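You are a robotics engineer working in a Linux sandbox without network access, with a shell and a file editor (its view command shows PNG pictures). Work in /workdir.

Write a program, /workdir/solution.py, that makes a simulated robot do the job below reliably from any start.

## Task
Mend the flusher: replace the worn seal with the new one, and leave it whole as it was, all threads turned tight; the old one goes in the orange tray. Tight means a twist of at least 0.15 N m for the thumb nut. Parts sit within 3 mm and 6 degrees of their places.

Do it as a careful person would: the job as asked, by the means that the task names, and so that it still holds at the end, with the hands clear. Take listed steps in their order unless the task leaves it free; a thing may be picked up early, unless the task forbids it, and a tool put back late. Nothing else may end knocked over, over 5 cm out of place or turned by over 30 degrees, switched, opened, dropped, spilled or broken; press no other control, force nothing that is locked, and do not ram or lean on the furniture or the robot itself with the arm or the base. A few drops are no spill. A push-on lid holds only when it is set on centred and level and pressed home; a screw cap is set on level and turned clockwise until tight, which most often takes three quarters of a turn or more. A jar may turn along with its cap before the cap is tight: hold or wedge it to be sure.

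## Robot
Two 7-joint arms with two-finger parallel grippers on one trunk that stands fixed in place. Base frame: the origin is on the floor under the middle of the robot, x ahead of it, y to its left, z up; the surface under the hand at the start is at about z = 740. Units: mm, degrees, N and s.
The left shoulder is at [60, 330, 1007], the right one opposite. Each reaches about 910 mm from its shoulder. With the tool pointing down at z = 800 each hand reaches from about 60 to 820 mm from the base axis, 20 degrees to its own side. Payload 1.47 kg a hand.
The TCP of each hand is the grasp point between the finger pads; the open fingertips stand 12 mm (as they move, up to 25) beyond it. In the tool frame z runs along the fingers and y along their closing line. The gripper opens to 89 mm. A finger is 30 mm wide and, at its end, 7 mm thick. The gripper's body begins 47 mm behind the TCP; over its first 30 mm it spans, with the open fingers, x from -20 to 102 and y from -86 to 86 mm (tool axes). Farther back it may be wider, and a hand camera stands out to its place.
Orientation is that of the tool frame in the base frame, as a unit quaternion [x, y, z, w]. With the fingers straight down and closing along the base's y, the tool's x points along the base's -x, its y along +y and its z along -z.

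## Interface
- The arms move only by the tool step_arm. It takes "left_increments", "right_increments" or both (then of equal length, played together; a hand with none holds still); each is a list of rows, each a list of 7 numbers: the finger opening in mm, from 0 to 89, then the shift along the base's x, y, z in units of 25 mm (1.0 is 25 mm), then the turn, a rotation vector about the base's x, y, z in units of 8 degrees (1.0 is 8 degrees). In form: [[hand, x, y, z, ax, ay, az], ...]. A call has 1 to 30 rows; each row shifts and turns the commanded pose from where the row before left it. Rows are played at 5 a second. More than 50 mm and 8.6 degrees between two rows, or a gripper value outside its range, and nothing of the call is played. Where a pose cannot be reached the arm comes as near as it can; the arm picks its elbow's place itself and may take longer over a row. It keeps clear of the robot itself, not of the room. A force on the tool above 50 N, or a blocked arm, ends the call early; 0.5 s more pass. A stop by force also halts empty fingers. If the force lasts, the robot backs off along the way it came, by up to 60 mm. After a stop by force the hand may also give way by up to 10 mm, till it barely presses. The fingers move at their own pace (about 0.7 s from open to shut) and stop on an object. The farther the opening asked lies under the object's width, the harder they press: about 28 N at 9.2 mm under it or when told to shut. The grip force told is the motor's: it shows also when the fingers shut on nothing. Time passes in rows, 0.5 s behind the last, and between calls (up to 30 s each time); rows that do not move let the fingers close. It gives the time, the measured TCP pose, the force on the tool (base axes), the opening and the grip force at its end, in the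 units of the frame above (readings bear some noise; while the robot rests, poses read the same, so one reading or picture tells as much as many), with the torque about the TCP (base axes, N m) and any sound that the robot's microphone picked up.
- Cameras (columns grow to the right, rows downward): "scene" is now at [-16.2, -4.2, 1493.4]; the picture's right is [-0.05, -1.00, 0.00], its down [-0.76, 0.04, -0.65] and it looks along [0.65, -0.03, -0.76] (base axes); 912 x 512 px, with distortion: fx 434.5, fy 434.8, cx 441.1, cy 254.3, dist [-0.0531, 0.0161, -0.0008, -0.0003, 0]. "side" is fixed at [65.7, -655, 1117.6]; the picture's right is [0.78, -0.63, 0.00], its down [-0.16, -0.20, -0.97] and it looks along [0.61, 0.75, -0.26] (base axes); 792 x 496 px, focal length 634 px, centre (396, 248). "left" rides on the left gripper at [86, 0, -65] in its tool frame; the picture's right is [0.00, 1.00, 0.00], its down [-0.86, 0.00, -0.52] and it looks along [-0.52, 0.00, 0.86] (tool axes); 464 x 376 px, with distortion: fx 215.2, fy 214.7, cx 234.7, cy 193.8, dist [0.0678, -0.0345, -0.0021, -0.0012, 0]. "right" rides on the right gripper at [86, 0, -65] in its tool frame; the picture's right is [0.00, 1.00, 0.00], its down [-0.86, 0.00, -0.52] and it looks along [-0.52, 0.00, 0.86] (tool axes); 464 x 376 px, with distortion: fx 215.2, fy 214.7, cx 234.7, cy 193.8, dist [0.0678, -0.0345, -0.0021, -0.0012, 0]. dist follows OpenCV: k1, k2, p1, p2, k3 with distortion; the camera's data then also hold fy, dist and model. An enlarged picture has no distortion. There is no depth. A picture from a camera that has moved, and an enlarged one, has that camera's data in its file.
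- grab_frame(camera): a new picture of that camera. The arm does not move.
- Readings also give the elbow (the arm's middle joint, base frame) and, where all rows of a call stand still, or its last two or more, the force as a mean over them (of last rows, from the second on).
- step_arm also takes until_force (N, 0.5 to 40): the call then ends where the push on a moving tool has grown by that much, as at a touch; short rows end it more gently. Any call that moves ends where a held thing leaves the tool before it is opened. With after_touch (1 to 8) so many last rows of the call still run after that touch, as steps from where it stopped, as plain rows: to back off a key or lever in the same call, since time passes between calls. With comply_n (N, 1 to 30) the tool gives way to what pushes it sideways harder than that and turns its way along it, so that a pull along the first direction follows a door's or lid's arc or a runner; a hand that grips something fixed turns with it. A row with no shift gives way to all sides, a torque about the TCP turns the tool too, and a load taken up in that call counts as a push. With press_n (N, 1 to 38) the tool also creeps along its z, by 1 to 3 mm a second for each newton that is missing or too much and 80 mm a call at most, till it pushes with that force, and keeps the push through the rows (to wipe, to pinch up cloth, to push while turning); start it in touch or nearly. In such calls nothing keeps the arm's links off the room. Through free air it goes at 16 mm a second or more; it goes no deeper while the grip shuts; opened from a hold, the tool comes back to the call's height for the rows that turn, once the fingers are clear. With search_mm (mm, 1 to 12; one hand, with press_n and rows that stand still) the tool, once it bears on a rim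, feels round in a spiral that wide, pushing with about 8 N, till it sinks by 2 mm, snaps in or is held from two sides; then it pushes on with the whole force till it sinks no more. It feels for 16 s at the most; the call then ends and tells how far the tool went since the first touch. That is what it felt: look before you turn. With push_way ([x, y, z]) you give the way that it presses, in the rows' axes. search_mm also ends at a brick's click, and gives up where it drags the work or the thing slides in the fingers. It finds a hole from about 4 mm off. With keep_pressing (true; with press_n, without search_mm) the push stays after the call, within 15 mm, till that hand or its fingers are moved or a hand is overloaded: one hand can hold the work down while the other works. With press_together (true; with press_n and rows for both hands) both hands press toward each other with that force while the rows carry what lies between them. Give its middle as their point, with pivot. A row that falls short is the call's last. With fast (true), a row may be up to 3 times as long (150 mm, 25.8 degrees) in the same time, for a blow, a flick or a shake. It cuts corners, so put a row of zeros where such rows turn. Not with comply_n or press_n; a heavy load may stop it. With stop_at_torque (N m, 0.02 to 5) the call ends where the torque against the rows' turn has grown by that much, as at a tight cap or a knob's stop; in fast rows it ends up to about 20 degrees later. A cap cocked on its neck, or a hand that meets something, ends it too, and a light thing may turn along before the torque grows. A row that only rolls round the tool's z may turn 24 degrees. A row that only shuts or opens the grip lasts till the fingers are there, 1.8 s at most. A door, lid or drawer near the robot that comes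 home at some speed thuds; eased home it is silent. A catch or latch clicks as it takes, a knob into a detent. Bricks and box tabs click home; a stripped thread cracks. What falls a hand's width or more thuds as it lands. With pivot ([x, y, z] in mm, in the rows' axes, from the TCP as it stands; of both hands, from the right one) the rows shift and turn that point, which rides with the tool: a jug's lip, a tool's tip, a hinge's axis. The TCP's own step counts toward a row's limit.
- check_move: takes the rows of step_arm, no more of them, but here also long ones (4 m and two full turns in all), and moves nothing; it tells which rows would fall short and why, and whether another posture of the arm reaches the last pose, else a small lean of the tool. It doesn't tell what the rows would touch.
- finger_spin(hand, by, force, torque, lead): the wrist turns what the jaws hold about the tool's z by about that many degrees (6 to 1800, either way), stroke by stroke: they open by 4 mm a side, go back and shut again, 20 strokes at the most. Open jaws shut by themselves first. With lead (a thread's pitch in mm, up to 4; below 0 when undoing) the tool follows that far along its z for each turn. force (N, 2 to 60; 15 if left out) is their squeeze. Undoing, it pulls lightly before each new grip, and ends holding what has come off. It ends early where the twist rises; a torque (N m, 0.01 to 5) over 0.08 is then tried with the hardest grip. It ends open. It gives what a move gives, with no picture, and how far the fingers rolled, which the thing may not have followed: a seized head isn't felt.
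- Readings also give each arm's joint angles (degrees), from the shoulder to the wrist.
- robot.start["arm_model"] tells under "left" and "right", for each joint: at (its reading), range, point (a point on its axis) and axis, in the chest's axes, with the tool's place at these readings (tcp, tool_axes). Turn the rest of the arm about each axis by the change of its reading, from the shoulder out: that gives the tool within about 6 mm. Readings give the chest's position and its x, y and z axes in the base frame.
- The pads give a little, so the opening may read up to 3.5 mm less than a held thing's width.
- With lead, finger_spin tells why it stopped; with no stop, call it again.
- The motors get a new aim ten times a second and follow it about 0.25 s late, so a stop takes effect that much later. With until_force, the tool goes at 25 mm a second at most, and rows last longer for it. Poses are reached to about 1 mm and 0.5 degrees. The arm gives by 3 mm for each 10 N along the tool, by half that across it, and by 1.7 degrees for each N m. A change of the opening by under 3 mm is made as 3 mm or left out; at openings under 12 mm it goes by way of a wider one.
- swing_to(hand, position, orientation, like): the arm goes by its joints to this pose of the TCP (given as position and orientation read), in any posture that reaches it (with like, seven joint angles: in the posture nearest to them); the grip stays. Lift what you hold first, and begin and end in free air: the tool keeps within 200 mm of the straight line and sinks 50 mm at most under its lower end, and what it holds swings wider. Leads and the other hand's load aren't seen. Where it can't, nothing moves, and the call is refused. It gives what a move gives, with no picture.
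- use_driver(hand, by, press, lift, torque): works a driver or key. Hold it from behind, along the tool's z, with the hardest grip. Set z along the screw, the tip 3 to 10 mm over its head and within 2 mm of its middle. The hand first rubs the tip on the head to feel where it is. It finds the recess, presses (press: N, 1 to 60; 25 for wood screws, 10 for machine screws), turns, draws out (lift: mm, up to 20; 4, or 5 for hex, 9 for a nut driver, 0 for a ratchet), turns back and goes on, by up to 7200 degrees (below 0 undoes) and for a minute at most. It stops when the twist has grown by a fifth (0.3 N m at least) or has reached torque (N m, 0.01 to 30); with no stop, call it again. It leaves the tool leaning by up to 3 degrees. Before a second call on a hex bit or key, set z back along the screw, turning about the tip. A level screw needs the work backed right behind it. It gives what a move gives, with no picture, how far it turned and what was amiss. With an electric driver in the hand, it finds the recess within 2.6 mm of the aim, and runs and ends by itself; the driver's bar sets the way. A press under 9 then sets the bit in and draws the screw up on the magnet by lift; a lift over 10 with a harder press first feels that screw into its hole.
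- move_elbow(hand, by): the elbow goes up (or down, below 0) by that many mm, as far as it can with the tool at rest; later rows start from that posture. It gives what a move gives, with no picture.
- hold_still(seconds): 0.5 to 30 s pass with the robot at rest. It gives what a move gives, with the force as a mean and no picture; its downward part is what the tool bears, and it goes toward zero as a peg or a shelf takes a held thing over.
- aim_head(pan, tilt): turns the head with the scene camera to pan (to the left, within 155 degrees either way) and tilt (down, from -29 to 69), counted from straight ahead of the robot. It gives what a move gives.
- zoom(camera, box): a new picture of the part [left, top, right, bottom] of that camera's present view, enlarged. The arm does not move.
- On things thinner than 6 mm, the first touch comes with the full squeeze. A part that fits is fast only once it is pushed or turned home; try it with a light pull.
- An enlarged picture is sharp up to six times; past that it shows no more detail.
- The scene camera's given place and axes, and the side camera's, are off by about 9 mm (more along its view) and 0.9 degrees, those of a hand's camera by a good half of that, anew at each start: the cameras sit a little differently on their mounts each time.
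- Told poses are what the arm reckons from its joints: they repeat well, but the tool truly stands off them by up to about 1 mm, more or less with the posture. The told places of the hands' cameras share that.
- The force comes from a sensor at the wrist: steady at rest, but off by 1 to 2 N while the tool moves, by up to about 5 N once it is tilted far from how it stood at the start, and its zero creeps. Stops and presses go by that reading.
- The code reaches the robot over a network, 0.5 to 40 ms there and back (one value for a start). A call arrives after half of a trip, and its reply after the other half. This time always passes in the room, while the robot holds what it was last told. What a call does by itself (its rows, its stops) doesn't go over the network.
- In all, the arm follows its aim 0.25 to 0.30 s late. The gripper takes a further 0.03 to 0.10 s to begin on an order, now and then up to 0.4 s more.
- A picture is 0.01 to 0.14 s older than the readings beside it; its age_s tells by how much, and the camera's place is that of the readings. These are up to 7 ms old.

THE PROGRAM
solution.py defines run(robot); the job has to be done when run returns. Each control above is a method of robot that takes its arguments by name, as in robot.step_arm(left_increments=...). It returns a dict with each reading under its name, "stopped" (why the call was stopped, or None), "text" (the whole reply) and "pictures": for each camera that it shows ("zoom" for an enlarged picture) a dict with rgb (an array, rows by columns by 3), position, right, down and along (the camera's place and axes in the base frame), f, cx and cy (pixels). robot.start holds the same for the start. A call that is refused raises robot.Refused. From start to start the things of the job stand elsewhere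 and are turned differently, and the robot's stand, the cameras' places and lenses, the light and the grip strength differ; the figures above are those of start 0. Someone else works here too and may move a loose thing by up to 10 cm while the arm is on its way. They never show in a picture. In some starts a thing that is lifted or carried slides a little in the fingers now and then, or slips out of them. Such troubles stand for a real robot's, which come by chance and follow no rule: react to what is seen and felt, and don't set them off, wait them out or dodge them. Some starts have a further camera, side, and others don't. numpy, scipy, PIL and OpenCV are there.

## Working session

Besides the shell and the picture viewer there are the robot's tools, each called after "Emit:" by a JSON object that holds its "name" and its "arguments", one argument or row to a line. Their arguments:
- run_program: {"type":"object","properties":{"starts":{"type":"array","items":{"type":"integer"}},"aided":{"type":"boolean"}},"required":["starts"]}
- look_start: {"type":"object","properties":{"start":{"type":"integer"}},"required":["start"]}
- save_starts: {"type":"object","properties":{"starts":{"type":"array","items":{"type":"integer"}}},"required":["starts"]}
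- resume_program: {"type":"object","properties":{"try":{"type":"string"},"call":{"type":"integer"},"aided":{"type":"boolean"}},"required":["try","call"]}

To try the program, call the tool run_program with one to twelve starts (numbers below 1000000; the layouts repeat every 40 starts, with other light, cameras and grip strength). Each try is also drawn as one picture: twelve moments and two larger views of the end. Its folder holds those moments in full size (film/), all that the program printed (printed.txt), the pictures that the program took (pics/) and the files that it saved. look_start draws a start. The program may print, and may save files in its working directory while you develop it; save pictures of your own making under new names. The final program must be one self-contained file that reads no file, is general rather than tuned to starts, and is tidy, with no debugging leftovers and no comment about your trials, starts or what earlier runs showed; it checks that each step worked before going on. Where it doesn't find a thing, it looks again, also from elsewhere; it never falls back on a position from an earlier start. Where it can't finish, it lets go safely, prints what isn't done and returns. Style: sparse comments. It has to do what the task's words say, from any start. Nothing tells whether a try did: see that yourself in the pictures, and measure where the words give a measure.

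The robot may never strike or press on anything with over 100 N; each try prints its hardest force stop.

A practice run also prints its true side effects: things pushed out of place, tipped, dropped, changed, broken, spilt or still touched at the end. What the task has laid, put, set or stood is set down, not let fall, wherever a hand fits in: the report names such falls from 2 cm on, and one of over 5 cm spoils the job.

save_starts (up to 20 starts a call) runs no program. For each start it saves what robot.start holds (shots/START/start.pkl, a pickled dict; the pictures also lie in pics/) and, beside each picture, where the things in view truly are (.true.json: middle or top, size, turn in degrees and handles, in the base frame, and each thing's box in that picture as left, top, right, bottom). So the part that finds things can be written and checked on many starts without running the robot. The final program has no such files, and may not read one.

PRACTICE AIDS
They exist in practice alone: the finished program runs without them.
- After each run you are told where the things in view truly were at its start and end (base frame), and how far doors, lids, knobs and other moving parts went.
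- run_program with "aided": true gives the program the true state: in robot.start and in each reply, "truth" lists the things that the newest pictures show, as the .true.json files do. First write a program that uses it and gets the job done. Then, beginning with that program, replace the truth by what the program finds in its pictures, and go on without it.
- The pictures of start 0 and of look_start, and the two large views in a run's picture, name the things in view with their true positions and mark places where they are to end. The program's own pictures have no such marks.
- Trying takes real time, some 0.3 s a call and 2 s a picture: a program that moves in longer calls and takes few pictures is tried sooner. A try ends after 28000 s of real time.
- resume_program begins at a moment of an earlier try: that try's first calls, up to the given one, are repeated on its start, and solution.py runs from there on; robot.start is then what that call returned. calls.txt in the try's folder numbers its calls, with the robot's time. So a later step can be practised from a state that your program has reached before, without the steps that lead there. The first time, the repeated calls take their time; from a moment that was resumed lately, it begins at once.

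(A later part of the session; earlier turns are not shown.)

```bash
cd /workdir/dev; sed -n 1,430p p4_job.py
```

```text
from p3_plan import *  #D
from dbg import log, err, Spy, keep, save_state, restore  #D


# ---------------------------------------------------------------- the job

SURE = 0.38
HOVER = 62.0
TRAY = Shape(Drum(92, 0, 25))
PITCH, THREAD, STROKE, TIGHT = 1.25, 8.0, 150.0, 0.15
HOPS = [r * np.array([np.cos(a), np.sin(a), 0]) for r, n in ((0, 1), (0.9, 5), (1.8, 8))
        for a in r + np.linspace(0, 2 * np.pi, n, endpoint=False)]


class Job:
    def __init__(self, robot):
        self.robot = robot
        self.arms = [Arm(robot, "left"), Arm(robot, "right")]
        self.worn = Part("worn seal", SEAL, "dark", 50, 3, 5.5, tilts=(34, 44), inset=-6)
        self.new = Part("new seal", SEAL, "red", 50, 3, 5.5, tilts=(34, 44), inset=-6)
        self.tube = Part("lift tube", TUBE, "white", 56, 38, 15)
        self.float = Part("float", FLOAT, "yellow", 72, 18, 10, entries=(110,), chamfer=14.0)
        self.cage = Part("valve cage", CAGE, "blue", 35, 62, 12, entries=(100, 68))
        self.nut = Part("thumb nut", NUT, "white", 118, 7, 4.5, tilts=(0,), chamfer=5.3)
        self.cap = Part("rod cap", CAP, "green", 136, 10, 7)
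        self.wanted = [self.new, self.tube, self.float, self.cage, self.nut, self.cap]
        self.stack = [self.worn, *self.wanted[1:]]
        self.parts = [self.worn, *self.wanted]
        self.flusher = self.tray = self.spares = self.arm = self.table = self.bounds = None
        self.leaflet = np.zeros((0, 3))
        self.bad_spots, self.false_finds = [], []

    def other(self, arm):
        return self.arms[arm is self.arms[0]]

    def built(self, but=None):
        return sum((p.shape.raised(p.rests) for p in self.stack if p is not but), SEAT)

    def in_order(self):
        return self.stack == self.wanted[:len(self.stack)]

    def loose(self):
        held = [arm.part for arm in self.arms]
        return [p for p in self.parts if p not in self.stack and p not in held]

    def discarded(self):
        return self.worn in self.loose() and self.worn.base is not None and apart(self.worn.base, self.tray) < 38

    def trays_at(self, place, reach):
        return [name for name, middle in (("tray", self.tray), ("spares", self.spares)) if apart(middle, place) < reach]

    def things(self, but=()):
        points = [self.leaflet] + [skin(p.shape, p.base, p.axis) for p in self.loose()
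                                   if p not in but and p.base is not None]
        if "flusher" not in but:
            points.append(skin(self.built(), self.flusher))
        for name, place in (("tray", self.tray), ("spares", self.spares)):
            if name not in but:
                points.append(skin(TRAY, at(place, TABLE), gap=12.0))
        return points

    def room(self, arm, but=(), opening=None, others_pose=None):
        balls = self.other(arm).balls(others_pose or self.aside(self.other(arm)), 89)
        ways = unit(grid(*[[-1, 0, 1]] * 3))
        # furniture may stand beside the table
        fence = grid(np.arange(150.0, 1000, 25), self.bounds[:, 1] + [-70, 70], TABLE + np.arange(0, 180, 25))
        points = self.things(but) + [fence, (balls[:, None, :3] + balls[:, None, 3:] * ways).reshape(-1, 3)]
        return Room(arm, points, opening, arm.part and arm.part not in but)

    # ------------------------------------------------------------ getting about

    def route(self, arm, goal):
        return self.room(arm, others_pose=self.other(arm).told).path(arm.aim, goal)

    def travel(self, arm, goal):
        """Through free air, and by feel wherever it goes down among the things on the table."""
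        self.give_way(self.other(arm))
        moves_on = apart(arm.aim.place, goal.place) > 100 or angle(arm.aim, goal) > 15
        if not arm.part and (arm.fell_short or (arm.twisted() and moves_on)):
            self.give_way(arm)
        path = self.route(arm, goal)
        if path is None:
            raise Trouble(f"the {arm.side} arm has no clear path")
        for pose in path:
            if pose.place[2] > min(arm.aim.place[2] - 15, TABLE + 130):
                arm.move(pose, 28.0 if arm.part else 42.0)
            elif not arm.feel(pose, 7):
                self.bad_spots.append(at(pose.place, TABLE)[None])
                arm.feel(raised(arm.aim, 30), 7)
                raise Trouble("something is in the hand's way")
            arm.lift_elbow()

    def aside(self, arm):
        place = arm.shoulder + [270, np.sign(arm.shoulder[1]) * 120, 125]
        return Pose(place, tool(arm.heading(place)))

    def give_way(self, arm):
        """To the side. An arm that is wound up gets as high by any way that its joints allow, and swings round."""
        goal = self.aside(arm)
        if np.linalg.norm(arm.aim.place - goal.place) > 20:
            high = at(arm.aim.place, goal.place[2])
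            ends = [goal] + [Pose(high, tool(heading, tilt)) for tilt in (25, 50, 75)
                             for heading in (heading_of(arm.aim), arm.heading(high))]
            path = next(filter(arm.can_follow, (self.route(arm, end) for end in ends)), None)
            if path is None:
                raise Trouble(f"the {arm.side} arm has no clear path")
            for pose in path:
                arm.move(pose)
        wound = arm.fell_short or np.abs(arm.joints - arm.easy_posture(goal)).max() > 60
        if not arm.part and (wound or apart(arm.aim.place, goal.place) > 20):
            arm.swing(goal)

    def withdraw(self, arm):
        """Straight up, till the fingers are above what stands close by."""
        points = np.vstack(self.things())
        close = points[np.linalg.norm((points - arm.aim.place)[:, :2], axis=1) < 50]
        rise = close[:, 2].max(initial=TABLE + 15) + 40 - arm.aim.place[2]
        if rise > 0 and not any(arm.feel(goal, 8) for goal in [raised(arm.aim, rise)] * 2):
            raise Trouble("the hand is caught")

    def vantage(self, arm, point, swing=0.0):
        """A free pose at the point or above it, from which the camera sees what lies below."""
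        room = self.room(arm)
        poses = (Pose(point + z * UP, tool(arm.heading(point), tilt) @ turn([0, 0, swing]))
                 for z in (0, 70, 140) for tilt in (0, 10, 20, 32))
        return next((pose for pose in poses if room.clearance(pose) > 8), None)

    # ------------------------------------------------------------ finding things

    def survey(self):
        """Finds the things of the job, the leaflet and the free table with the head's camera."""
        for arm in sorted(self.arms, key=lambda arm: -abs(arm.told.place[1])):
            goal = self.aside(arm)
            if arm.aim.place[2] < goal.place[2] - 10:
                arm.play(Pose(at(arm.aim.place, goal.place[2]), arm.aim.axes), 40.0)
            arm.swing(goal)
        flusher = seal = tray = board = table = None
        for pan, tilt in ((0, 48), (15, 42), (-15, 42), (30, 55), (-30, 55)):
            self.robot.aim_head(pan=pan, tilt=tilt)
            view = View(self.robot.grab_frame(camera="scene")["pictures"]["scene"])
            if flusher is None:
                flusher = next((at(p, TABLE) for p in patches(view, "blue", TABLE + 80, 4300) if self.untried(p)), None)
            if seal is None:
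                seal = next((p - 4 * UP for p in patches(view, "red", TABLE + 18, 1550)), None)
            if tray is None:
                trays = (tray_in(view, p, 30) for p in patches(view, "orange", TABLE + 15, 15000))
                tray = next((place for place, whole in trays if whole), None)
            if flusher is not None:
                board = board or leaflet_in(view, flusher)
                table = table or bare_table(view, flusher)
            if board and seal is not None and tray is not None:
                break
        for name, place in (("flusher", flusher), ("new seal", seal), ("orange tray", tray)):
            if place is None:
                raise Trouble(f"the {name} can't be found")
        self.note_places(flusher, seal, tray, table, board)

    def note_places(self, flusher, seal, tray, table, board):
        self.flusher, self.new.base, self.spares, self.tray, self.table = flusher, seal, seal, tray, table
        places, edge = table
        top = np.vstack([places[(edge > 0) & (places[:, 0] < 950)], around(np.array([flusher, seal, tray]), 90)])
        self.bounds = np.array([top.min(0) - 10, top.max(0) + 10])[:, :2]
        if board:
            share, y = grid(np.linspace(0, 1, 26), np.linspace(-225, 225, 36)).T
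            sheets = [np.column_stack([x + 152 * share, y, z * share]) for x, z in ((-8, 272), (45, 0))]
            self.leaflet = board[0] + np.vstack(sheets) @ turn(board[1] * UP).T
        self.arm = min(self.arms, key=lambda arm: max(apart(arm.shoulder, p) for p in (flusher, seal)))
        log("survey", self.arm.side, err("valve seat", self.flusher), err("new seal", self.new.base), err("orange tray", self.tray), board)  #D

    def on_table(self, place):
        return ((self.bounds[0] < place[:2]) & (place[:2] < self.bounds[1])).all()

    def untried(self, place):
        return sum(apart(place, p) < 20 for p in self.false_finds) < 2

    def calibrate(self, arm, shape, guess, axis=UP):
        """Works out how the camera sits on the hand from several views of one thing; gives that thing's place."""
        arm.grip(89)
        views, places = [], []
        for swing, height, radius in ((0, 80, 50), (50, 35, 16), (-50, 35, 16), (0, 35, 16), (25, 60, 16)):
            points = skin(shape, guess, axis)
            pose = self.vantage(arm, at(guess, points[:, 2].max() + height), swing)
            if pose is None or len(views) == 4:
                continue
            self.travel(arm, pose)
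            for reach in (radius, 130):
                view = arm.look(around(points[(points - guess) @ axis > shape.brim - 35], reach))
                fits = search(view, shape, guess, reach, 14, axis)
                log("cal", swing, reach, [(f.base - guess, round(f.score, 2)) for f in fits[:1]])  #D
                if fits and fits[0].score > SURE:
                    if apart(fits[0].base, guess) > 25:
                        views, places = [], []
                    views.append(view)
                    places.append(fits[0].base)
                    guess = at(fits[0].base, guess[2])
                    break
        if len(views) >= 3:
            rows = np.vstack([np.hstack([np.eye(3)[:, :2], -view.axes]) for view in views])
            solved = np.linalg.lstsq(rows, (np.array(places) - guess).ravel(), rcond=None)[0]
            mount = arm.mount + np.append(solved[2:], np.zeros(3))
            fit = refine(views, shape, guess + at(solved, 0), axis, mount=mount, loose=1.0,
                         reaches=(7, 6, 5, 4, 3, 2, 1.5, 1.5))
            log("mount", fit.mount, round(fit.score, 2), err("valve seat" if shape is not SEAL else "worn seal", fit.base))  #D
            if fit.score > SURE:
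                arm.mount, arm.calibrated = fit.mount, True
                return fit.base
        return guess if views else None

    def meet_flusher(self, arm):
        place = self.calibrate(arm, self.built(), self.flusher)
        if place is not None:
            self.flusher = place
        elif self.arm.calibrated:
            self.seek_flusher()
        else:
            self.false_finds.append(self.flusher)
            self.give_way(arm)
            self.arm = None
            raise Trouble("the flusher isn't where it seemed to be")

    def overviews(self, near):
        """Spots on the table, the nearest first, each with a view from above it."""
        places, edge = self.table
        spots = [spot for spot in grid([300.0, 500.0, 700.0], span(600, 200), [TABLE])
                 if np.linalg.norm(places[edge > 0] - spot, axis=1).min() < 100]
        for spot in [at(near, TABLE), *sorted(spots, key=lambda spot: apart(spot, near))]:
            arm = min(self.arms, key=lambda a: max(apart(a.shoulder, spot), 720) + (a is not self.arm))
            if not arm.part:
                arm.opening = 89.0
            pose = self.vantage(arm, spot + (ROD + (110 if arm.part else 50)) * UP)
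            if pose is not None:
                self.travel(arm, pose)
                yield spot, arm.look(around(spot[None], 170))

    def flusher_in(self, view, near, radius):
        """The flusher's place; its last part may be anywhere on the rod."""
        shapes = [self.built()]
        for part in self.stack[-1:]:
            shapes.insert(0, self.built(part).amid(Shape(Drum(part.shape.radius, part.home, ROD + 20))))
        for part in [p for p in self.stack if p.shape.radius > 20][-1:]:
            shapes.append(part.shape.raised(part.rests).amid(self.built(part)))
        for shape in shapes:
            fits = search(view, shape, near, radius)
            log("  flusher", radius, [round(f.score, 2) for f in fits], fits and err("valve seat", fits[0].base))  #D
            if fits and fits[0].score > SURE + 0.06:
                return fits[0].base
        return None

    def sight_flusher(self, arm):
        """Measures the flusher's place from where the hand is; gives the view, or None if it had to be sought."""
        built = self.built()
        frame = Shape(Drum(34, built.brim - 12, built.brim), Drum(8, built.brim, built.height))
        for radius in (4, 25):
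            view = arm.look(around(skin(frame, self.flusher), radius))
            place = self.flusher_in(view, self.flusher, radius)
            if place is not None:
                self.flusher = place
                return view
        self.seek_flusher()
        return None

    def seek_flusher(self):
        for spot, view in self.overviews(self.flusher):
            place = self.flusher_in(view, spot, 150)
            if place is not None:
                self.flusher = place
                return
        raise Trouble("the flusher can't be found")

    def sight_rod(self, arm):
        """The parts have play on the rod, so the aim is taken from its tip."""
        tip = Shape(Drum(4, ROD - 12, ROD, 1.2))
        view = arm.look(around(skin(tip, self.flusher), 4))
        fits = search(view, tip.amid(self.built()), self.flusher, 2.0)
        log("  rod", *[(round(fit.score, 2), fit.base - self.flusher, err("valve seat", fit.base)) for fit in fits[:1]])  #D
        if fits and fits[0].score > SURE and apart(fits[0].base, self.flusher) < 2.5:
            self.flusher = fits[0].base

    def on_rod(self, view, part):
        """Where the part shows on the rod, if it does."""
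        keep("level", view, name=part.name, flusher=self.flusher, stack=[(p.name, p.rests) for p in self.stack])  #D
        shifts = grid(span(2, 0.7), span(2, 0.7), [0.0])
        starts = []
        for level in part.home + np.append(0, np.arange(1.6, ROD + 3 - part.home, 0.8)):
            shape = part.shape.amid(self.built(part).raised(-level))
            scores = sweep(view, shape, self.flusher + level * UP, UP, shifts, 0.7)
            starts.append((scores.max(), shape, self.flusher + level * UP + shifts[scores.argmax()]))
        home = refine([view], *starts[0][1:], give=(1, 1, 0.1))
        away = max((refine([view], *start[1:], give=(1, 1, 2)) for start in sorted(starts, key=lambda s: s[0])[-4:]),
                   key=lambda fit: fit.score)
        fit = home if home.score > away.score - 0.1 else away
        log("  level", part.name, round(home.score, 2), round(away.score, 2), away.base - self.flusher - part.home * UP, "home" if fit is home else "AWAY")  #D
        shape = part.shape.amid(self.built(part).raised(TABLE - fit.base[2]))
        return fit.base if fit.score > SURE and part.shows(view, shape, fit.base, UP) else None

    def spot_part(self, view, part, near, radius, axes, floors):
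        """Looks for the part at rest within radius of near; tells whether it is there, and notes how it lies."""
        others = [self.flusher] + [p.middle(p.base, p.axis) for p in self.loose()
                                   if p is not part and p.base is not None]
        wide = radius > 50
        best, least = 0.0, SURE + np.interp(radius, [8, 30, 150], [-0.08, 0, 0.07])
        for axis in axes:
            lying = abs(axis[2]) < 0.7
            for floor in floors[:1] if lying and wide else floors:
                start = part.resting(at(near, floor), axis)
                for fit in search(view, part.shape, start, radius, axis=axis, tip=5.0 * lying, keep=4 if wide else 2):
                    middle = part.middle(fit.base, fit.axis)
                    merit = fit.score * len(view.edges_of(part.shape, fit.base, fit.axis, 1.2)[0]) ** 0.3
                    if floor < FLOORS[-1] + 2 and bool(self.trays_at(middle, 70)) != (floor > TABLE + 2):
                        merit *= 0.8
                    if (merit > best and fit.score > least and all(apart(middle, p) > 14 for p in others)
                            and self.on_table(middle) and (not wide or self.untried(middle))
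                            and part.shows(view, part.shape, fit.base, fit.axis)
                            and view.worst_edges(part.shape, fit.base, fit.axis) > (0.3 if wide else 0.12)):
                        best, part.base, part.axis = merit, fit.base, fit.axis
                        score = fit.score  #D
        log("  spot", part.name, radius, len(axes), best and (round(score, 2), round(part.floor() - TABLE, 1), part.axis, err(part.name, part.middle(part.base, part.axis) - part.shape.height / 2 * UP, part)))  #D
        return best > 0

    def sight_part(self, arm, part, afresh=True):
        """Measures a loose part's place from where the hand is."""
        middle = part.middle(part.base, part.axis)
        axes = [part.axis, UP, *part.tumbles()] if part.strayed and afresh else [part.axis]
        floors = sorted({round(part.floor()), *FLOORS})
        for radius in (8, 30):
            view = arm.look(around(skin(part.shape, part.base, part.axis), radius))
            keep("part", view, name=part.name, base=part.base, axis=part.axis)  #D
            if self.spot_part(view, part, middle, radius, axes, floors):
                if part.strayed:
                    part.strayed = not part.tell_ends(view, axes[0]) or lean(part.axis) > 20
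                if part is self.new and part.floor() > TABLE + 10:
                    self.spares = part.base
                return
        self.false_finds.append(middle)
        part.lose(middle)
        raise Lost(f"the {part.name} isn't where it was")

    def sight_hold(self, arm):
        """Measures how the part sits in the fingers; tells whether it has slid."""
        part = arm.part
        view = arm.look(around(skin(part.shape, *arm.held()), 9))
        view.load = None
        (place, axes), (base, axis) = arm.told, arm.held()
        shape = SEAL.squeezed(axes, max(arm.width / part.width, 0.932)) if part.shape is SEAL else part.shape
        keep("hold", view, base=base, axis=axis, name=part.name)  #D
        still = refine([view], shape, base, axis, (1, 1, 0.1), 0.1, reaches=(5, 4, 3, 2, 1.5, 1.5))
        sideways = (still.base - base) @ axes[:, 1]
        shifts = grid(span(13, 0.7), [sideways], np.arange(-13, max(13, part.gripped), 0.7)) @ axes.T
        starts = []
        for tilt in span(30, 5):
            way = turn(tilt * axes[:, 1]) @ axis
            middle = base + part.level * (axis - way)
            scores = sweep(view, shape, middle, way, shifts, 0.7)
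            starts.append((scores.max(), middle + shifts[scores.argmax()], way))
        fits = [refine([view], shape, b, way, (3, 3, 3), 3.0) for _, b, way in sorted(starts, key=lambda s: s[0])[-4:]]
        merits = [fit.score * (1 if part.shows(view, part.shape, fit.base, fit.axis) else 0.6) for fit in fits]
        slid = fits[np.argmax(merits)]
        fit = slid if max(merits) > still.score + (0.22 if part.shape is SEAL else 0.12) else still
        log("  nocolour", part.name) if max(merits) < slid.score else None  #D
        log("  hold", part.name, round(still.score, 2), (still.base - base) @ axes, "|", round(slid.score, 2), (slid.base - base) @ axes, np.degrees((slid.axis - axis) @ axes), "SLID" if fit is slid else "", "true", err(part.name, fit.base, part))  #D
        part.checked = fit.score > SURE - 0.1
        if part.checked:
            arm.hold = Hold((fit.base - place) @ axes, fit.axis @ axes)
        return fit is slid

    def seek(self, part):
        """Looks for a part that has slipped or been moved: on the rod, close by, then all over the table."""
        near = part.last_seen
        if apart(near, self.flusher) < 45 and near[2] > TABLE + 30:
            part.rests, part.checked, part.fast = max(ROD + 12 - part.shape.height, part.home), False, False
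            self.stack.append(part)
            return
        for spot, view in self.overviews(near):
            keep("over", view, name=part.name, spot=spot)  #D
            ledges = [TABLE + 18] + [TABLE + self.nut.home] * (self.cage in self.stack)
            floors = [*FLOORS, *ledges * (apart(spot, self.flusher) < 150)]
            if any(self.spot_part(view, part, spot, 150, axes, floors) for axes in ([UP], part.tumbles())):
                return
        self.false_finds = []
        raise Trouble(f"the {part.name} can't be found")

    # ------------------------------------------------------------ at the flusher

    def over_flusher(self, arm, holds, part, rises, hover, back=0.0):
        """Brings the hand over the flusher and sights it; gives the view and the pose for the part at height 0."""
        for _ in range(5):
            before = self.flusher
            pose = self.room(arm, ["flusher"], part.width + 16).choose(holds, before, rises)[1]
            if pose is None:
                raise Trouble("the flusher is out of reach")
            if not arm.part:
                arm.opening = part.width + 16
            self.travel(arm, Pose(pose.place + hover * UP - back * unit(at(pose.axes[:, 0], 0)), pose.axes))
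            view = self.sight_flusher(arm)
            if view and apart(before, self.flusher) < 4:
                if self.cap not in self.stack:
                    self.sight_rod(arm)
                return view, Pose(pose.place + self.flusher - before, pose.axes)
        raise Trouble("the flusher doesn't hold still")

    def over_part(self, arm, part):
        """Opens the hand over the uppermost part on the rod and measures where that sits."""
        hover = self.built().height + 18 - part.level + part.bite
        view, pose = self.over_flusher(arm, part.holds(), part, (min(part.rests, ROD - 20), part.clear), hover)
        place = self.on_rod(view, part)
        if place is None:
            self.stack.remove(part)
            part.lose(self.flusher)
            raise Lost(f"the {part.name} isn't on the rod")
        level = place[2] - TABLE
        part.rests = part.home if level < part.home + 1.5 else level
        part.offset, part.checked = at(place - self.flusher, 0), True
        return pose

    def reach_down(self, arm, pose, part):
        arm.move(Pose(at(pose.place, arm.aim.place[2]), pose.axes), 20.0)
        if not arm.feel(pose, 6):
            raise Trouble(f"the fingers met something on the way to the {part.name}")

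    def close_on(self, arm, part, base, axis=UP):
        arm.grip(part.width - 12)
        arm.part, arm.hold, part.checked = part, part.held_at(arm.told, base, axis), True
        log("  grip", part.name, arm.width, arm.force)  #D
        arm.check_hold()

    def slide(self, arm, z, slack, pushes):
        """Moves the held part along the rod till the TCP is at z, giving way sideways each time it rubs."""
        for force, step in pushes:
            if arm.feel(Pose(at(arm.aim.place, z), arm.aim.axes), force, step):
                return True
```

```bash
cd /workdir/dev; sed -n 430,840p p4_job.py
```

```text
                return True
            log("   rubs", arm.part.name, round(z - arm.aim.place[2], 1), arm.force - slack)  #D
            arm.play(Pose(arm.aim.place + np.clip(0.4 * at(arm.force - slack, 0), -0.7, 0.7), arm.aim.axes), 1.0)
        return False

    def take_off(self, arm, part):
        pose = self.over_part(arm, part)
        if self.in_order() and part.rests == part.home:
            return
        if part is self.cap:
            pose = Pose(pose.place + part.offset, pose.axes)
        self.reach_down(arm, raised(pose, part.rests), part)
        part.fast, slack = False, arm.force
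        if part is self.nut:
            self.unscrew(pose)
        else:
            self.close_on(arm, part, self.flusher + part.offset + part.rests * UP)
        self.stack.remove(part)
        if part not in (self.cap, self.nut):
            arm.play(pose_for(arm.hold, at(self.flusher, arm.held()[0][2]), heading_of(pose)), 1.0)
        forces = (25, 35) if part is self.cap else (5, 5, 6, 6, 7, 8, 8, 9)
        lifted = self.slide(arm, pose.place[2] + part.clear, slack, [(force, 5.0) for force in forces])
        bears_flusher = lifted and slack[2] - arm.force[2] > 7
        if bears_flusher:
            arm.feel(raised(pose, part.rests), 10)
        if bears_flusher or not lifted:
            self.leave_on_rod(arm)
            raise Trouble(f"the {part.name} sticks on the rod")

    def leave_on_rod(self, arm):
        part = arm.part
        part.rests, part.checked, part.fast = max(arm.held()[0][2] - TABLE, part.home), False, False
        self.stack.append(part)
        arm.let_go(part.width + 16)
        self.withdraw(arm)

    def stroke(self, pose, way, **options):
        """Turns the open hand back, then the nut by one stroke (way 1 is clockwise), about the wrist's middle."""
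        arm, nut = self.arm, self.nut
        for swing in (0, way * STROKE / 2):
            arm.move(Pose(pose.place + nut.rests * UP, turn(swing * UP) @ tool(arm.heading(self.flusher))))
        arm.spin(by=way * STROKE, lead=way * PITCH, **options)
        nut.rests = float(np.clip(nut.rests - way * PITCH * STROKE / 360, nut.home, nut.home + THREAD))

    def unscrew(self, pose):
        arm, nut = self.arm, self.nut
        for _ in range(30):
            if nut.rests >= nut.home + THREAD - 0.3 or "come off" in arm.stopped:
                self.close_on(arm, nut, self.flusher + (arm.told.place[2] - pose.place[2]) * UP)
                if arm.feel(raised(arm.aim, 7), 3, 1.4):
                    return
                arm.let_go(nut.width + 16)
            self.stroke(pose, -1, force=30)
        raise Trouble("the thumb nut doesn't come off")

    def snug(self):
        """The last degrees, pressing down so that the flusher doesn't turn along; gives the twist reached."""
        arm = self.arm
        arm.move(Pose(arm.aim.place, turn(15 * UP) @ tool(arm.heading(self.flusher))))
        slack, twists = arm.torque[2], []
        arm.grip(0)
        arm.play(raised(arm.aim, -3.5), 1.2)
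        while len(twists) < 34 and sum(twists[-3:]) < 3 * 2 * TIGHT:
            arm.play(Pose(arm.aim.place, turn(-1.2 * UP) @ arm.aim.axes), 1.0)
            twists.append(arm.torque[2] - slack)
        log("  snug", [int(100 * t) for t in twists], arm.force, arm.width)  #D
        arm.play(raised(arm.aim, 3.5), 2.0)
        arm.grip(self.nut.width + 16)
        return np.convolve(twists, np.ones(3) / 3).max()

    def tighten(self):
        arm, nut = self.arm, self.nut
        pose = self.over_part(arm, nut)
        self.reach_down(arm, raised(pose, nut.rests), nut)
        twists = [0.0]
        for _ in range(int((nut.rests - nut.home) / PITCH * 360 / STROKE) + 6):
            self.stroke(pose, 1, torque=TIGHT)
            if arm.stopped:
                twists.append(self.snug())
            if twists[-1] > 1.6 * TIGHT or sum(twist > 1.25 * TIGHT for twist in twists) > 1:
                break
        self.withdraw(arm)
        self.over_part(arm, nut)
        if nut.rests > nut.home + 3.5 or max(twists) < 1.25 * TIGHT:
            raise Trouble("the thumb nut isn't tight")
        nut.rests, nut.fast = nut.home, True
        print(f"The thumb nut is tight at {max(twists):.2f} N m.")

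    def thread(self, arm, pose, entry):
        """Lowers the held part past a height at which it has to find a shaft; gives the pose that did it."""
        for hop in HOPS:
            aim = Pose(pose.place + hop, pose.axes)
            arm.feel(raised(aim, entry + 2), 6)
            if arm.feel(raised(aim, entry - 5), 4, 1.2):
                return aim
            level = arm.aim.place[2] - pose.place[2]
            log("   caught", arm.part.name, round(level - entry, 1), hop, arm.told.place - arm.aim.place, arm.force)  #D
            if level < entry - 1.7 and (arm.part is self.cap or arm.feel(raised(aim, entry - 5), 8, 1.2)):
                return aim
            arm.feel(raised(aim, max(level, entry) + 2), 8)
        arm.feel(raised(pose, arm.part.clear), 8)
        raise Trouble(f"the {arm.part.name} doesn't go on")

    def suits(self, arm, part, hold):
        """Whether the part can be put where it belongs when it is held like that."""
        if part is self.worn:
            return self.over_tray(arm, hold) is not None
        room = self.room(arm, ["flusher"], part.width + 16)
        return (-12 < tilt_of(hold.axis) < min(max(part.tilts) + 15, 50)
                and room.choose([hold], self.flusher, (part.home, ROD + 12))[1] is not None)

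    def put_on(self, part):
        arm = self.arm
        end = part.home + THREAD * (part is self.nut)
        for _ in range(3):
            pose = self.over_flusher(arm, [arm.hold], part, (end, ROD + 12), ROD + 12, part.shape.radius + 10)[1]
            if not self.sight_hold(arm):
                break
        if not part.checked:
            raise Trouble(f"the {part.name} can't be made out in the hand")
        pose = pose_for(arm.hold, self.flusher, heading_of(pose))
        arm.move(raised(pose, ROD + 18), 20.0)
        slack = arm.force
        for entry in part.entries:
            pose = self.thread(arm, pose, entry)
        if part is self.cap:
            arm.feel(raised(pose, end - 12), 22, 1.2)
        elif self.slide(arm, pose.place[2] + end + 4, slack, [(5, 5.0), (6, 5.0), (7, 3.0), (9, 2.0), (11, 2.0)]):
            if arm.feel(raised(arm.aim, -10), 4, 1.2) and part is self.nut:
                arm.hold, part.strayed = Hold(*part.turned_over(*arm.hold)), True
                arm.feel(raised(pose, part.clear), 8)
                raise Trouble("the thumb nut slides past its thread, so it is upside down")
        log("   on", part.name, round(arm.told.place[2] - pose.place[2] - end, 1), arm.force)  #D
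        snapped = part is self.cap and "snap" in arm.text
        self.leave_on_rod(arm)
        part.fast = snapped

    def press_cap(self):
        """A push with shut fingers, for a cap that wasn't heard to snap on."""
        arm, cap = self.arm, self.cap
        pose = self.over_part(arm, cap)
        pose = raised(Pose(pose.place + cap.offset, pose.axes), cap.gripped)
        arm.grip(0)
        arm.move(raised(pose, cap.rests + 8), 20.0)
        pushed = arm.touch(raised(pose, cap.home - 16), 22)
        self.withdraw(arm)
        self.over_part(arm, cap)
        cap.fast = pushed and cap.rests == cap.home
        if not cap.fast:
            raise Trouble("the rod cap doesn't go home")

    # ------------------------------------------------------------ on the table

    def free_spots(self, arms, wide):
        """Free places on the table, first those with room round them, near the flusher and handy for the arms."""
        places, edge = self.table
        gaps = cKDTree(np.vstack(self.things() + self.bad_spots)[:, :2]).query(places[:, :2])[0]
        cost = np.linalg.norm(places - self.flusher, axis=1) - np.minimum(edge, 110)
        cost -= 2 * np.minimum(gaps, 200 if wide else 90)
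        for arm in arms:
            away = np.linalg.norm((places - arm.shoulder)[:, :2], axis=1)
            cost += 3 * np.abs(away - np.clip(away, *((455, 500) if wide else (330, 600))))
        free = (edge > 38) & (gaps > 55)
        return places[free][np.argsort(cost[free])]

    def park(self, arm, taker):
        """Puts what the arm holds on the table, where the taker can get it and, if need be, right it."""
        part = arm.part
        stance, askew = part.stance(arm.hold)
        self.give_way(self.other(arm))
        room, unfit = self.room(arm, opening=part.width + 16), []
        for place in self.free_spots({arm, taker}, askew or abs(tilt_of(stance.axis) - 10) > 40 or part.shape is SEAL):
            if any(apart(place, p) < 50 for p in unfit):
                continue
            pose = room.choose([stance], place, (0, HOVER))[1]
            if pose is None or room.clearance(pose) < 12 or room.headroom(pose) < 2:
                continue
            part.put(pose, arm.hold, TABLE)
            grasp = next(self.grasps(taker, part), None)
            fit = grasp and part.askew_after(grasp) < max(askew, 1) and not (askew and room.headroom(grasp) < 2)
            if fit and arm.can_follow(self.route(arm, raised(pose, 35))):
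                self.travel(arm, raised(pose, 35))
                self.set_down(arm, place)
                return
            unfit.append(place)
        if cKDTree(np.vstack(self.things())[:, :2]).query(arm.held()[0][:2])[0] < 45:
            raise Trouble(f"there is no room for the {part.name}")
        self.lower_and_open(arm)
        raise Lost(f"the {part.name} had to be put down where it was")

    def lower_and_open(self, arm):
        part = arm.part
        if part:
            arm.feel(Pose(at(arm.aim.place, TABLE), arm.aim.axes), 4)
            part.lose(arm.held()[0])
            arm.let_go(part.width + 16)

    def set_down(self, arm, place):
        part = arm.part
        if not part.stance(arm.hold)[1]:
            self.sight_hold(arm)
        pose = pose_for(part.stance(arm.hold)[0], place, heading_of(arm.aim))
        arm.move(raised(pose, 30), 20.0)
        touched = arm.touch(raised(pose, 13), 4, 5.0) or arm.touch(raised(pose, -14), 3)
        log("  down", part.name, round(arm.aim.place[2] - pose.place[2], 1), arm.force)  #D
        if not touched or arm.aim.place[2] - pose.place[2] > 17:
            self.bad_spots.append(place[None])
            arm.feel(raised(pose, 35), 4)
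            raise Trouble(f"there is no flat top under the {part.name}")
        part.put(arm.told, arm.hold, place[2])
        arm.let_go(part.width + 14)
        arm.move(raised(arm.aim, HOVER), 15.0)
        self.sight_part(arm, part)

    def grasps(self, arm, part):
        """Poses in which the arm can take a loose part, the best first."""
        room = self.room(arm, [part, *self.trays_at(part.base, TRAY.radius)], part.width + 16)
        if lean(part.axis) > 20:
            poses = (pose for pose in part.righting_grasps(arm.heading(part.base))
                     if min(room.clearance(raised(pose, z)) for z in (0, HOVER / 2, HOVER)) > 2)
        else:
            holds = part.holds(part.floor() < TABLE + 8)
            good = [hold for hold in holds if self.suits(arm, part, hold)]
            poses = (room.choose(some, part.base, (0, HOVER))[1] for some in (good, *([hold] for hold in holds)))
        return filter(None, poses)

    def way_to(self, part, arms):
        """The first of the arms that can get to a loose part, and its grasp."""
        return next(((arm, pose) for arm in arms for pose in self.grasps(arm, part)
                     if self.room(arm).path(arm.aim, raised(pose, HOVER)) is not None), (None, None))

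    def in_the_way(self, part, arms):
        """A neighbour to move away from a part that can't be got at."""
        self.bad_spots.append(around(part.base[None], 85))
        for other in sorted(self.loose(), key=lambda other: apart(other.base, part.base)):
            if other not in (part, self.worn) and apart(other.base, part.base) < 120 and self.way_to(other, arms)[0]:
                return other
        raise Trouble(f"the {part.name} is out of reach")

    def feel_floor(self, arm, pose, seal):
        """A seal is too flat to be taken by sight alone: the fingertips feel for what it lies on."""
        self.reach_down(arm, raised(pose, 6), seal)
        if not arm.touch(raised(pose, -11), 3):
            raise Trouble(f"there is no flat top under the {seal.name}")
        tip = arm.told.place + arm.told.axes @ low_corner(tilt_of(UP @ pose.axes), arm.width)
        error = tip[2] - seal.base[2]
        log("  floor", round(error, 1), arm.force)  #D
        seal.base = seal.base + error * UP
        arm.move(raised(pose, error), 10.0)

    def pick(self, part, arms):
        for count in range(5):
            before, (arm, pose) = part.base, self.way_to(part, arms)
            if arm is None:
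                self.pick(self.in_the_way(part, arms), arms)
                return
            if not arm.calibrated:
                part.base = self.calibrate(arm, part.shape, before, part.axis)
                if part.base is None:
                    part.lose(before)
                return
            arm.opening, axis = part.width + 16, part.axis
            self.travel(arm, raised(pose, HOVER))
            self.sight_part(arm, part, count < 2)
            if np.linalg.norm(part.base - before) < 4 and axis @ part.axis > 0.998:
                pose = Pose(pose.place + part.base - before, pose.axes)
                if part.shape is SEAL and part.floor() < TABLE + 8 and lean(part.axis) < 20:
                    self.feel_floor(arm, pose, part)
                else:
                    self.reach_down(arm, pose, part)
                if lean(part.axis) > 20 and part.askew_after(pose) > lean(part.axis) - 45:
                    self.bad_spots.append(part.base[None])
                self.close_on(arm, part, part.base, part.axis)
                arm.move(raised(arm.aim, 30), 10.0)
                return
        raise Trouble(f"the {part.name} doesn't hold still")

    def over_tray(self, arm, hold):
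        room = self.room(arm, ["tray", self.worn], self.worn.width + 14)
        return room.choose([self.worn.stance(hold)[0]], self.tray, (0, 90))[1]

    def by_tray(self):
        return sorted(self.arms, key=lambda arm: apart(arm.shoulder, self.tray))

    def discard(self, arm):
        for _ in range(4):
            before, pose = self.tray, self.over_tray(arm, arm.hold)
            if pose is None or self.room(arm).path(arm.aim, raised(pose, 90)) is None:
                self.park(arm, self.by_tray()[0])
                return
            self.travel(arm, raised(pose, 90))
            place, whole = tray_in(arm.look(), before, 110)
            log("  tray", whole, place is not None and err("orange tray", place))  #D
            if place is None:
                places = (tray_in(view, spot, 110)[0] for spot, view in self.overviews(before))
                place = next((place for place in places if place is not None), None)
            if place is None:
                break
            self.tray = place
            if whole and apart(before, place) < 15:
                self.set_down(arm, place if self.over_tray(arm, arm.hold) else before)
                place, whole = tray_in(arm.look(), before, 110)
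                if whole:
                    self.tray = place
                return
        raise Trouble("the orange tray can't be found")

    # ------------------------------------------------------------ the order of work

    def remover(self):
        """The arm to take the worn seal off with: if there is one, that which can also reach the tray."""
        for arm in (self.arm, self.other(self.arm)):
            room = self.room(arm, ["flusher"], self.worn.width + 16)
            hold = room.choose(self.worn.holds(), self.flusher, (self.worn.home, self.worn.clear))[0]
            if hold and self.suits(arm, self.worn, hold):
                return arm
        return self.arm

    def step(self):
        """Does the next thing that is due; tells whether there was one."""
        save_state(self)  #D
        holder = next((a for a in self.arms if a.part), None)
        missing = [p for p in self.loose() if p.base is None]
        top = self.stack[-1] if self.stack else None
        arm = self.remover() if top is self.worn and not holder else self.arm
        due = self.wanted[len(self.stack)] if self.in_order() and top is not self.cap else None
        if arm is None:
            self.survey()
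        elif not arm.calibrated:
            self.meet_flusher(arm)
        elif holder and holder.fell_short:
            self.park(holder, holder)
        elif holder and holder.part is self.worn:
            self.discard(holder)
        elif holder is arm and arm.part is due and due.checked and self.discarded() and self.suits(arm, due, arm.hold):
            self.put_on(due)
        elif holder:
            self.park(holder, arm)
        elif top and not top.checked:
            self.over_part(arm, top)
        elif missing:
            self.seek(missing[0])
        elif not self.in_order():
            self.take_off(arm, top)
        elif not self.discarded():
            self.pick(self.worn, self.by_tray())
        elif top is self.nut and not top.fast and top.rests < top.home + THREAD + 3:
            self.tighten()
        elif top is self.cap and not top.fast:
            self.press_cap()
        elif top and not top.fast and top.rests != top.home:
            self.take_off(arm, top)
        elif due:
            self.pick(due, [arm, self.other(arm)])
        else:
            return False
        return True

    def work(self):
        troubles = []
        for _ in range(120):
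            try:
                if not self.step():
                    return
            except (Trouble, self.robot.Refused) as trouble:
                log("TROUBLE", trouble)  #D
                troubles.append(str(trouble))
                if troubles.count(str(trouble)) > (5 if isinstance(trouble, Lost) else 3):
                    raise
                print(f"Trying again: {trouble}.")
                for arm in self.arms:
                    if self.arm and not arm.part:
                        self.withdraw(arm)
        raise Trouble("the work doesn't get on")

    def let_go_safely(self, arm):
        if arm.part and apart(arm.held()[0], self.flusher) < 5:
            arm.feel(raised(arm.aim, -ROD), 4)
            self.leave_on_rod(arm)
        elif arm.part:
            self.park(arm, arm)

    def finish(self):
        """Empties the hands and takes them away."""
        for arm in self.arms if self.arm else []:
            for action in (self.let_go_safely, self.lower_and_open, self.withdraw, self.give_way):
                try:
                    action(arm)
                except (Trouble, self.robot.Refused) as trouble:
                    print(f"While clearing the {arm.side} hand: {trouble}.")

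    def undone(self):
        items = [] if self.tray is not None and self.discarded() else ["the worn seal isn't in the orange tray"]
        items += [f"the {p.name} isn't in its place" for p in self.wanted
                  if p not in self.stack or not (p.fast or (p.checked and p.rests == p.home))]
        return items + [f"the {p.name} isn't tight" for p in (self.nut, self.cap) if p in self.stack and not p.fast]


def run(robot):
    robot = Spy(robot)  #D
    job = Job(robot)
    restore(job, globals())  #D
    try:
        job.work()
    except Exception as trouble:
        log(__import__("traceback").format_exc())  #D
        print(f"Stopped: {trouble}.")
    job.finish()
    for item in job.undone():
        print(f"Not done: {item}.")
```

```bash
cd /workdir; ls runs/058_start333; wc -l runs/058_start333/*.txt; grep -n "^44[3-9]\|^45[0-3]" runs/058_start333/trace.txt | cut -c1-400; head -3 runs/058_start333/trace.txt | cut -c1-300
```

```text
base.pkl
calls.txt
film
film.png
log.txt
pics
printed.txt
solution.py
states.pkl
trace.txt
views.pkl
  593 runs/058_start333/calls.txt
  253 runs/058_start333/log.txt
    9 runs/058_start333/printed.txt
  191 runs/058_start333/trace.txt
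 1046 total
72:444 880.5 step_arm right n1 g60 d[-1.2  0.3  0. ] p[460.6, -603.0, 831.9] F[0.7, -0.4, 0.0] T[0.07, 0.01, 0.03] w60.0 j[-45.  24.  12. 157.   4. -56.  -6.] None []
73:445 883.7 step_arm right n13 g60 d[ -0.1   0.  -61.7] p[460.2, -602.6, 770.6] F[0.6, -0.4, -0.2] T[0.07, -0.01, 0.04] w60.0 j[-43.  40.  10. 151.   3. -66.  -7.] None []
74:446 884.6 step_arm right n1 g32 d[0. 0. 0.] p[460.3, -602.8, 770.6] F[0.5, -0.4, 0.0] T[0.08, 0.0, 0.05] w43.5 j[-44.  40.  10. 151.   3. -66.  -7.] None []
75:447 885.8 step_arm right n3 g32 d[ 0.  0. 30.] p[460.4, -602.1, 800.5] F[0.5, -0.4, -0.2] T[0.07, -0.01, 0.04] w43.5 j[-44.  32.  10. 154.   3. -62.  -7.] None []
76:449 889.3 step_arm right n7 g32 d[ -69.6 -170.8   27.9] p[398.9, -754.2, 826.1] F[0.6, -0.2, -0.3] T[0.05, 0.03, 0.03] w43.2 j[-94.  22.  40. 126. -29.  21. -15.] stopped in row 7 (right hand): the force on the tool passed its limit at 50 N (the readings are from after the stop); the commanded pose is now the measured one ['stops so far: 1, the hardest at 50 N']
77:451 896.0 step_arm right n30 g32 d[ 22.9 144.7 -17. ] p[423.3, -609.8, 807.6] F[-0.2, -0.1, 0.0] T[0.02, -0.11, 0.0] w43.2 j[-65.  41.  36.  94. -20.  85.  12.] None ['stops so far: 1, the hardest at 50 N']
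78:452 896.9 step_arm right n2 g32 d[0.  9.9 0.4] p[423.0, -600.1, 808.2] F[-0.3, -0.2, 0.0] T[0.04, -0.12, -0.01] w43.2 j[-64.  42.  35.  92. -19.  89.  15.] None ['stops so far: 1, the hardest at 50 N']
79:453 897.7 step_arm right n1 g32 d[ 0.  0. -5.] p[423.0, -600.1, 803.2] F[-0.2, -0.1, 0.0] T[0.03, -0.11, 0.0] w43.2 j[-64.  43.  35.  92. -19.  88.  15.] None ['stops so far: 1, the hardest at 50 N']
357 732.5 hold_still right n1 g0 d[0 0 0] p[652.7, -152.9, 918.8] F[0.0, 0.1, 0.0] T[-0.01, -0.04, 0.02] w44.8 j[   5.   27.    2.   95.   40.   57. -100.] None []
358 734.7 step_arm right n8 g89 d[ 2.5  4.4 17.3] p[655.5, -148.1, 936.0] F[0.1, 0.2, 0.2] T[-0.02, -0.04, 0.03] w88.8 j[ 20.  33. -12.  78.  21.  72. -23.] None ['heard: thud']
360 736.0 step_arm right n3 g89 d[ 0.  0. 90.] p[655.2, -148.1, 1026.4] F[0.0, 0.1, 0.1] T[0.0, -0.05, 0.02] w88.8 j[ 19.  32. -11.  64.  19.  86. -19.] None []
```

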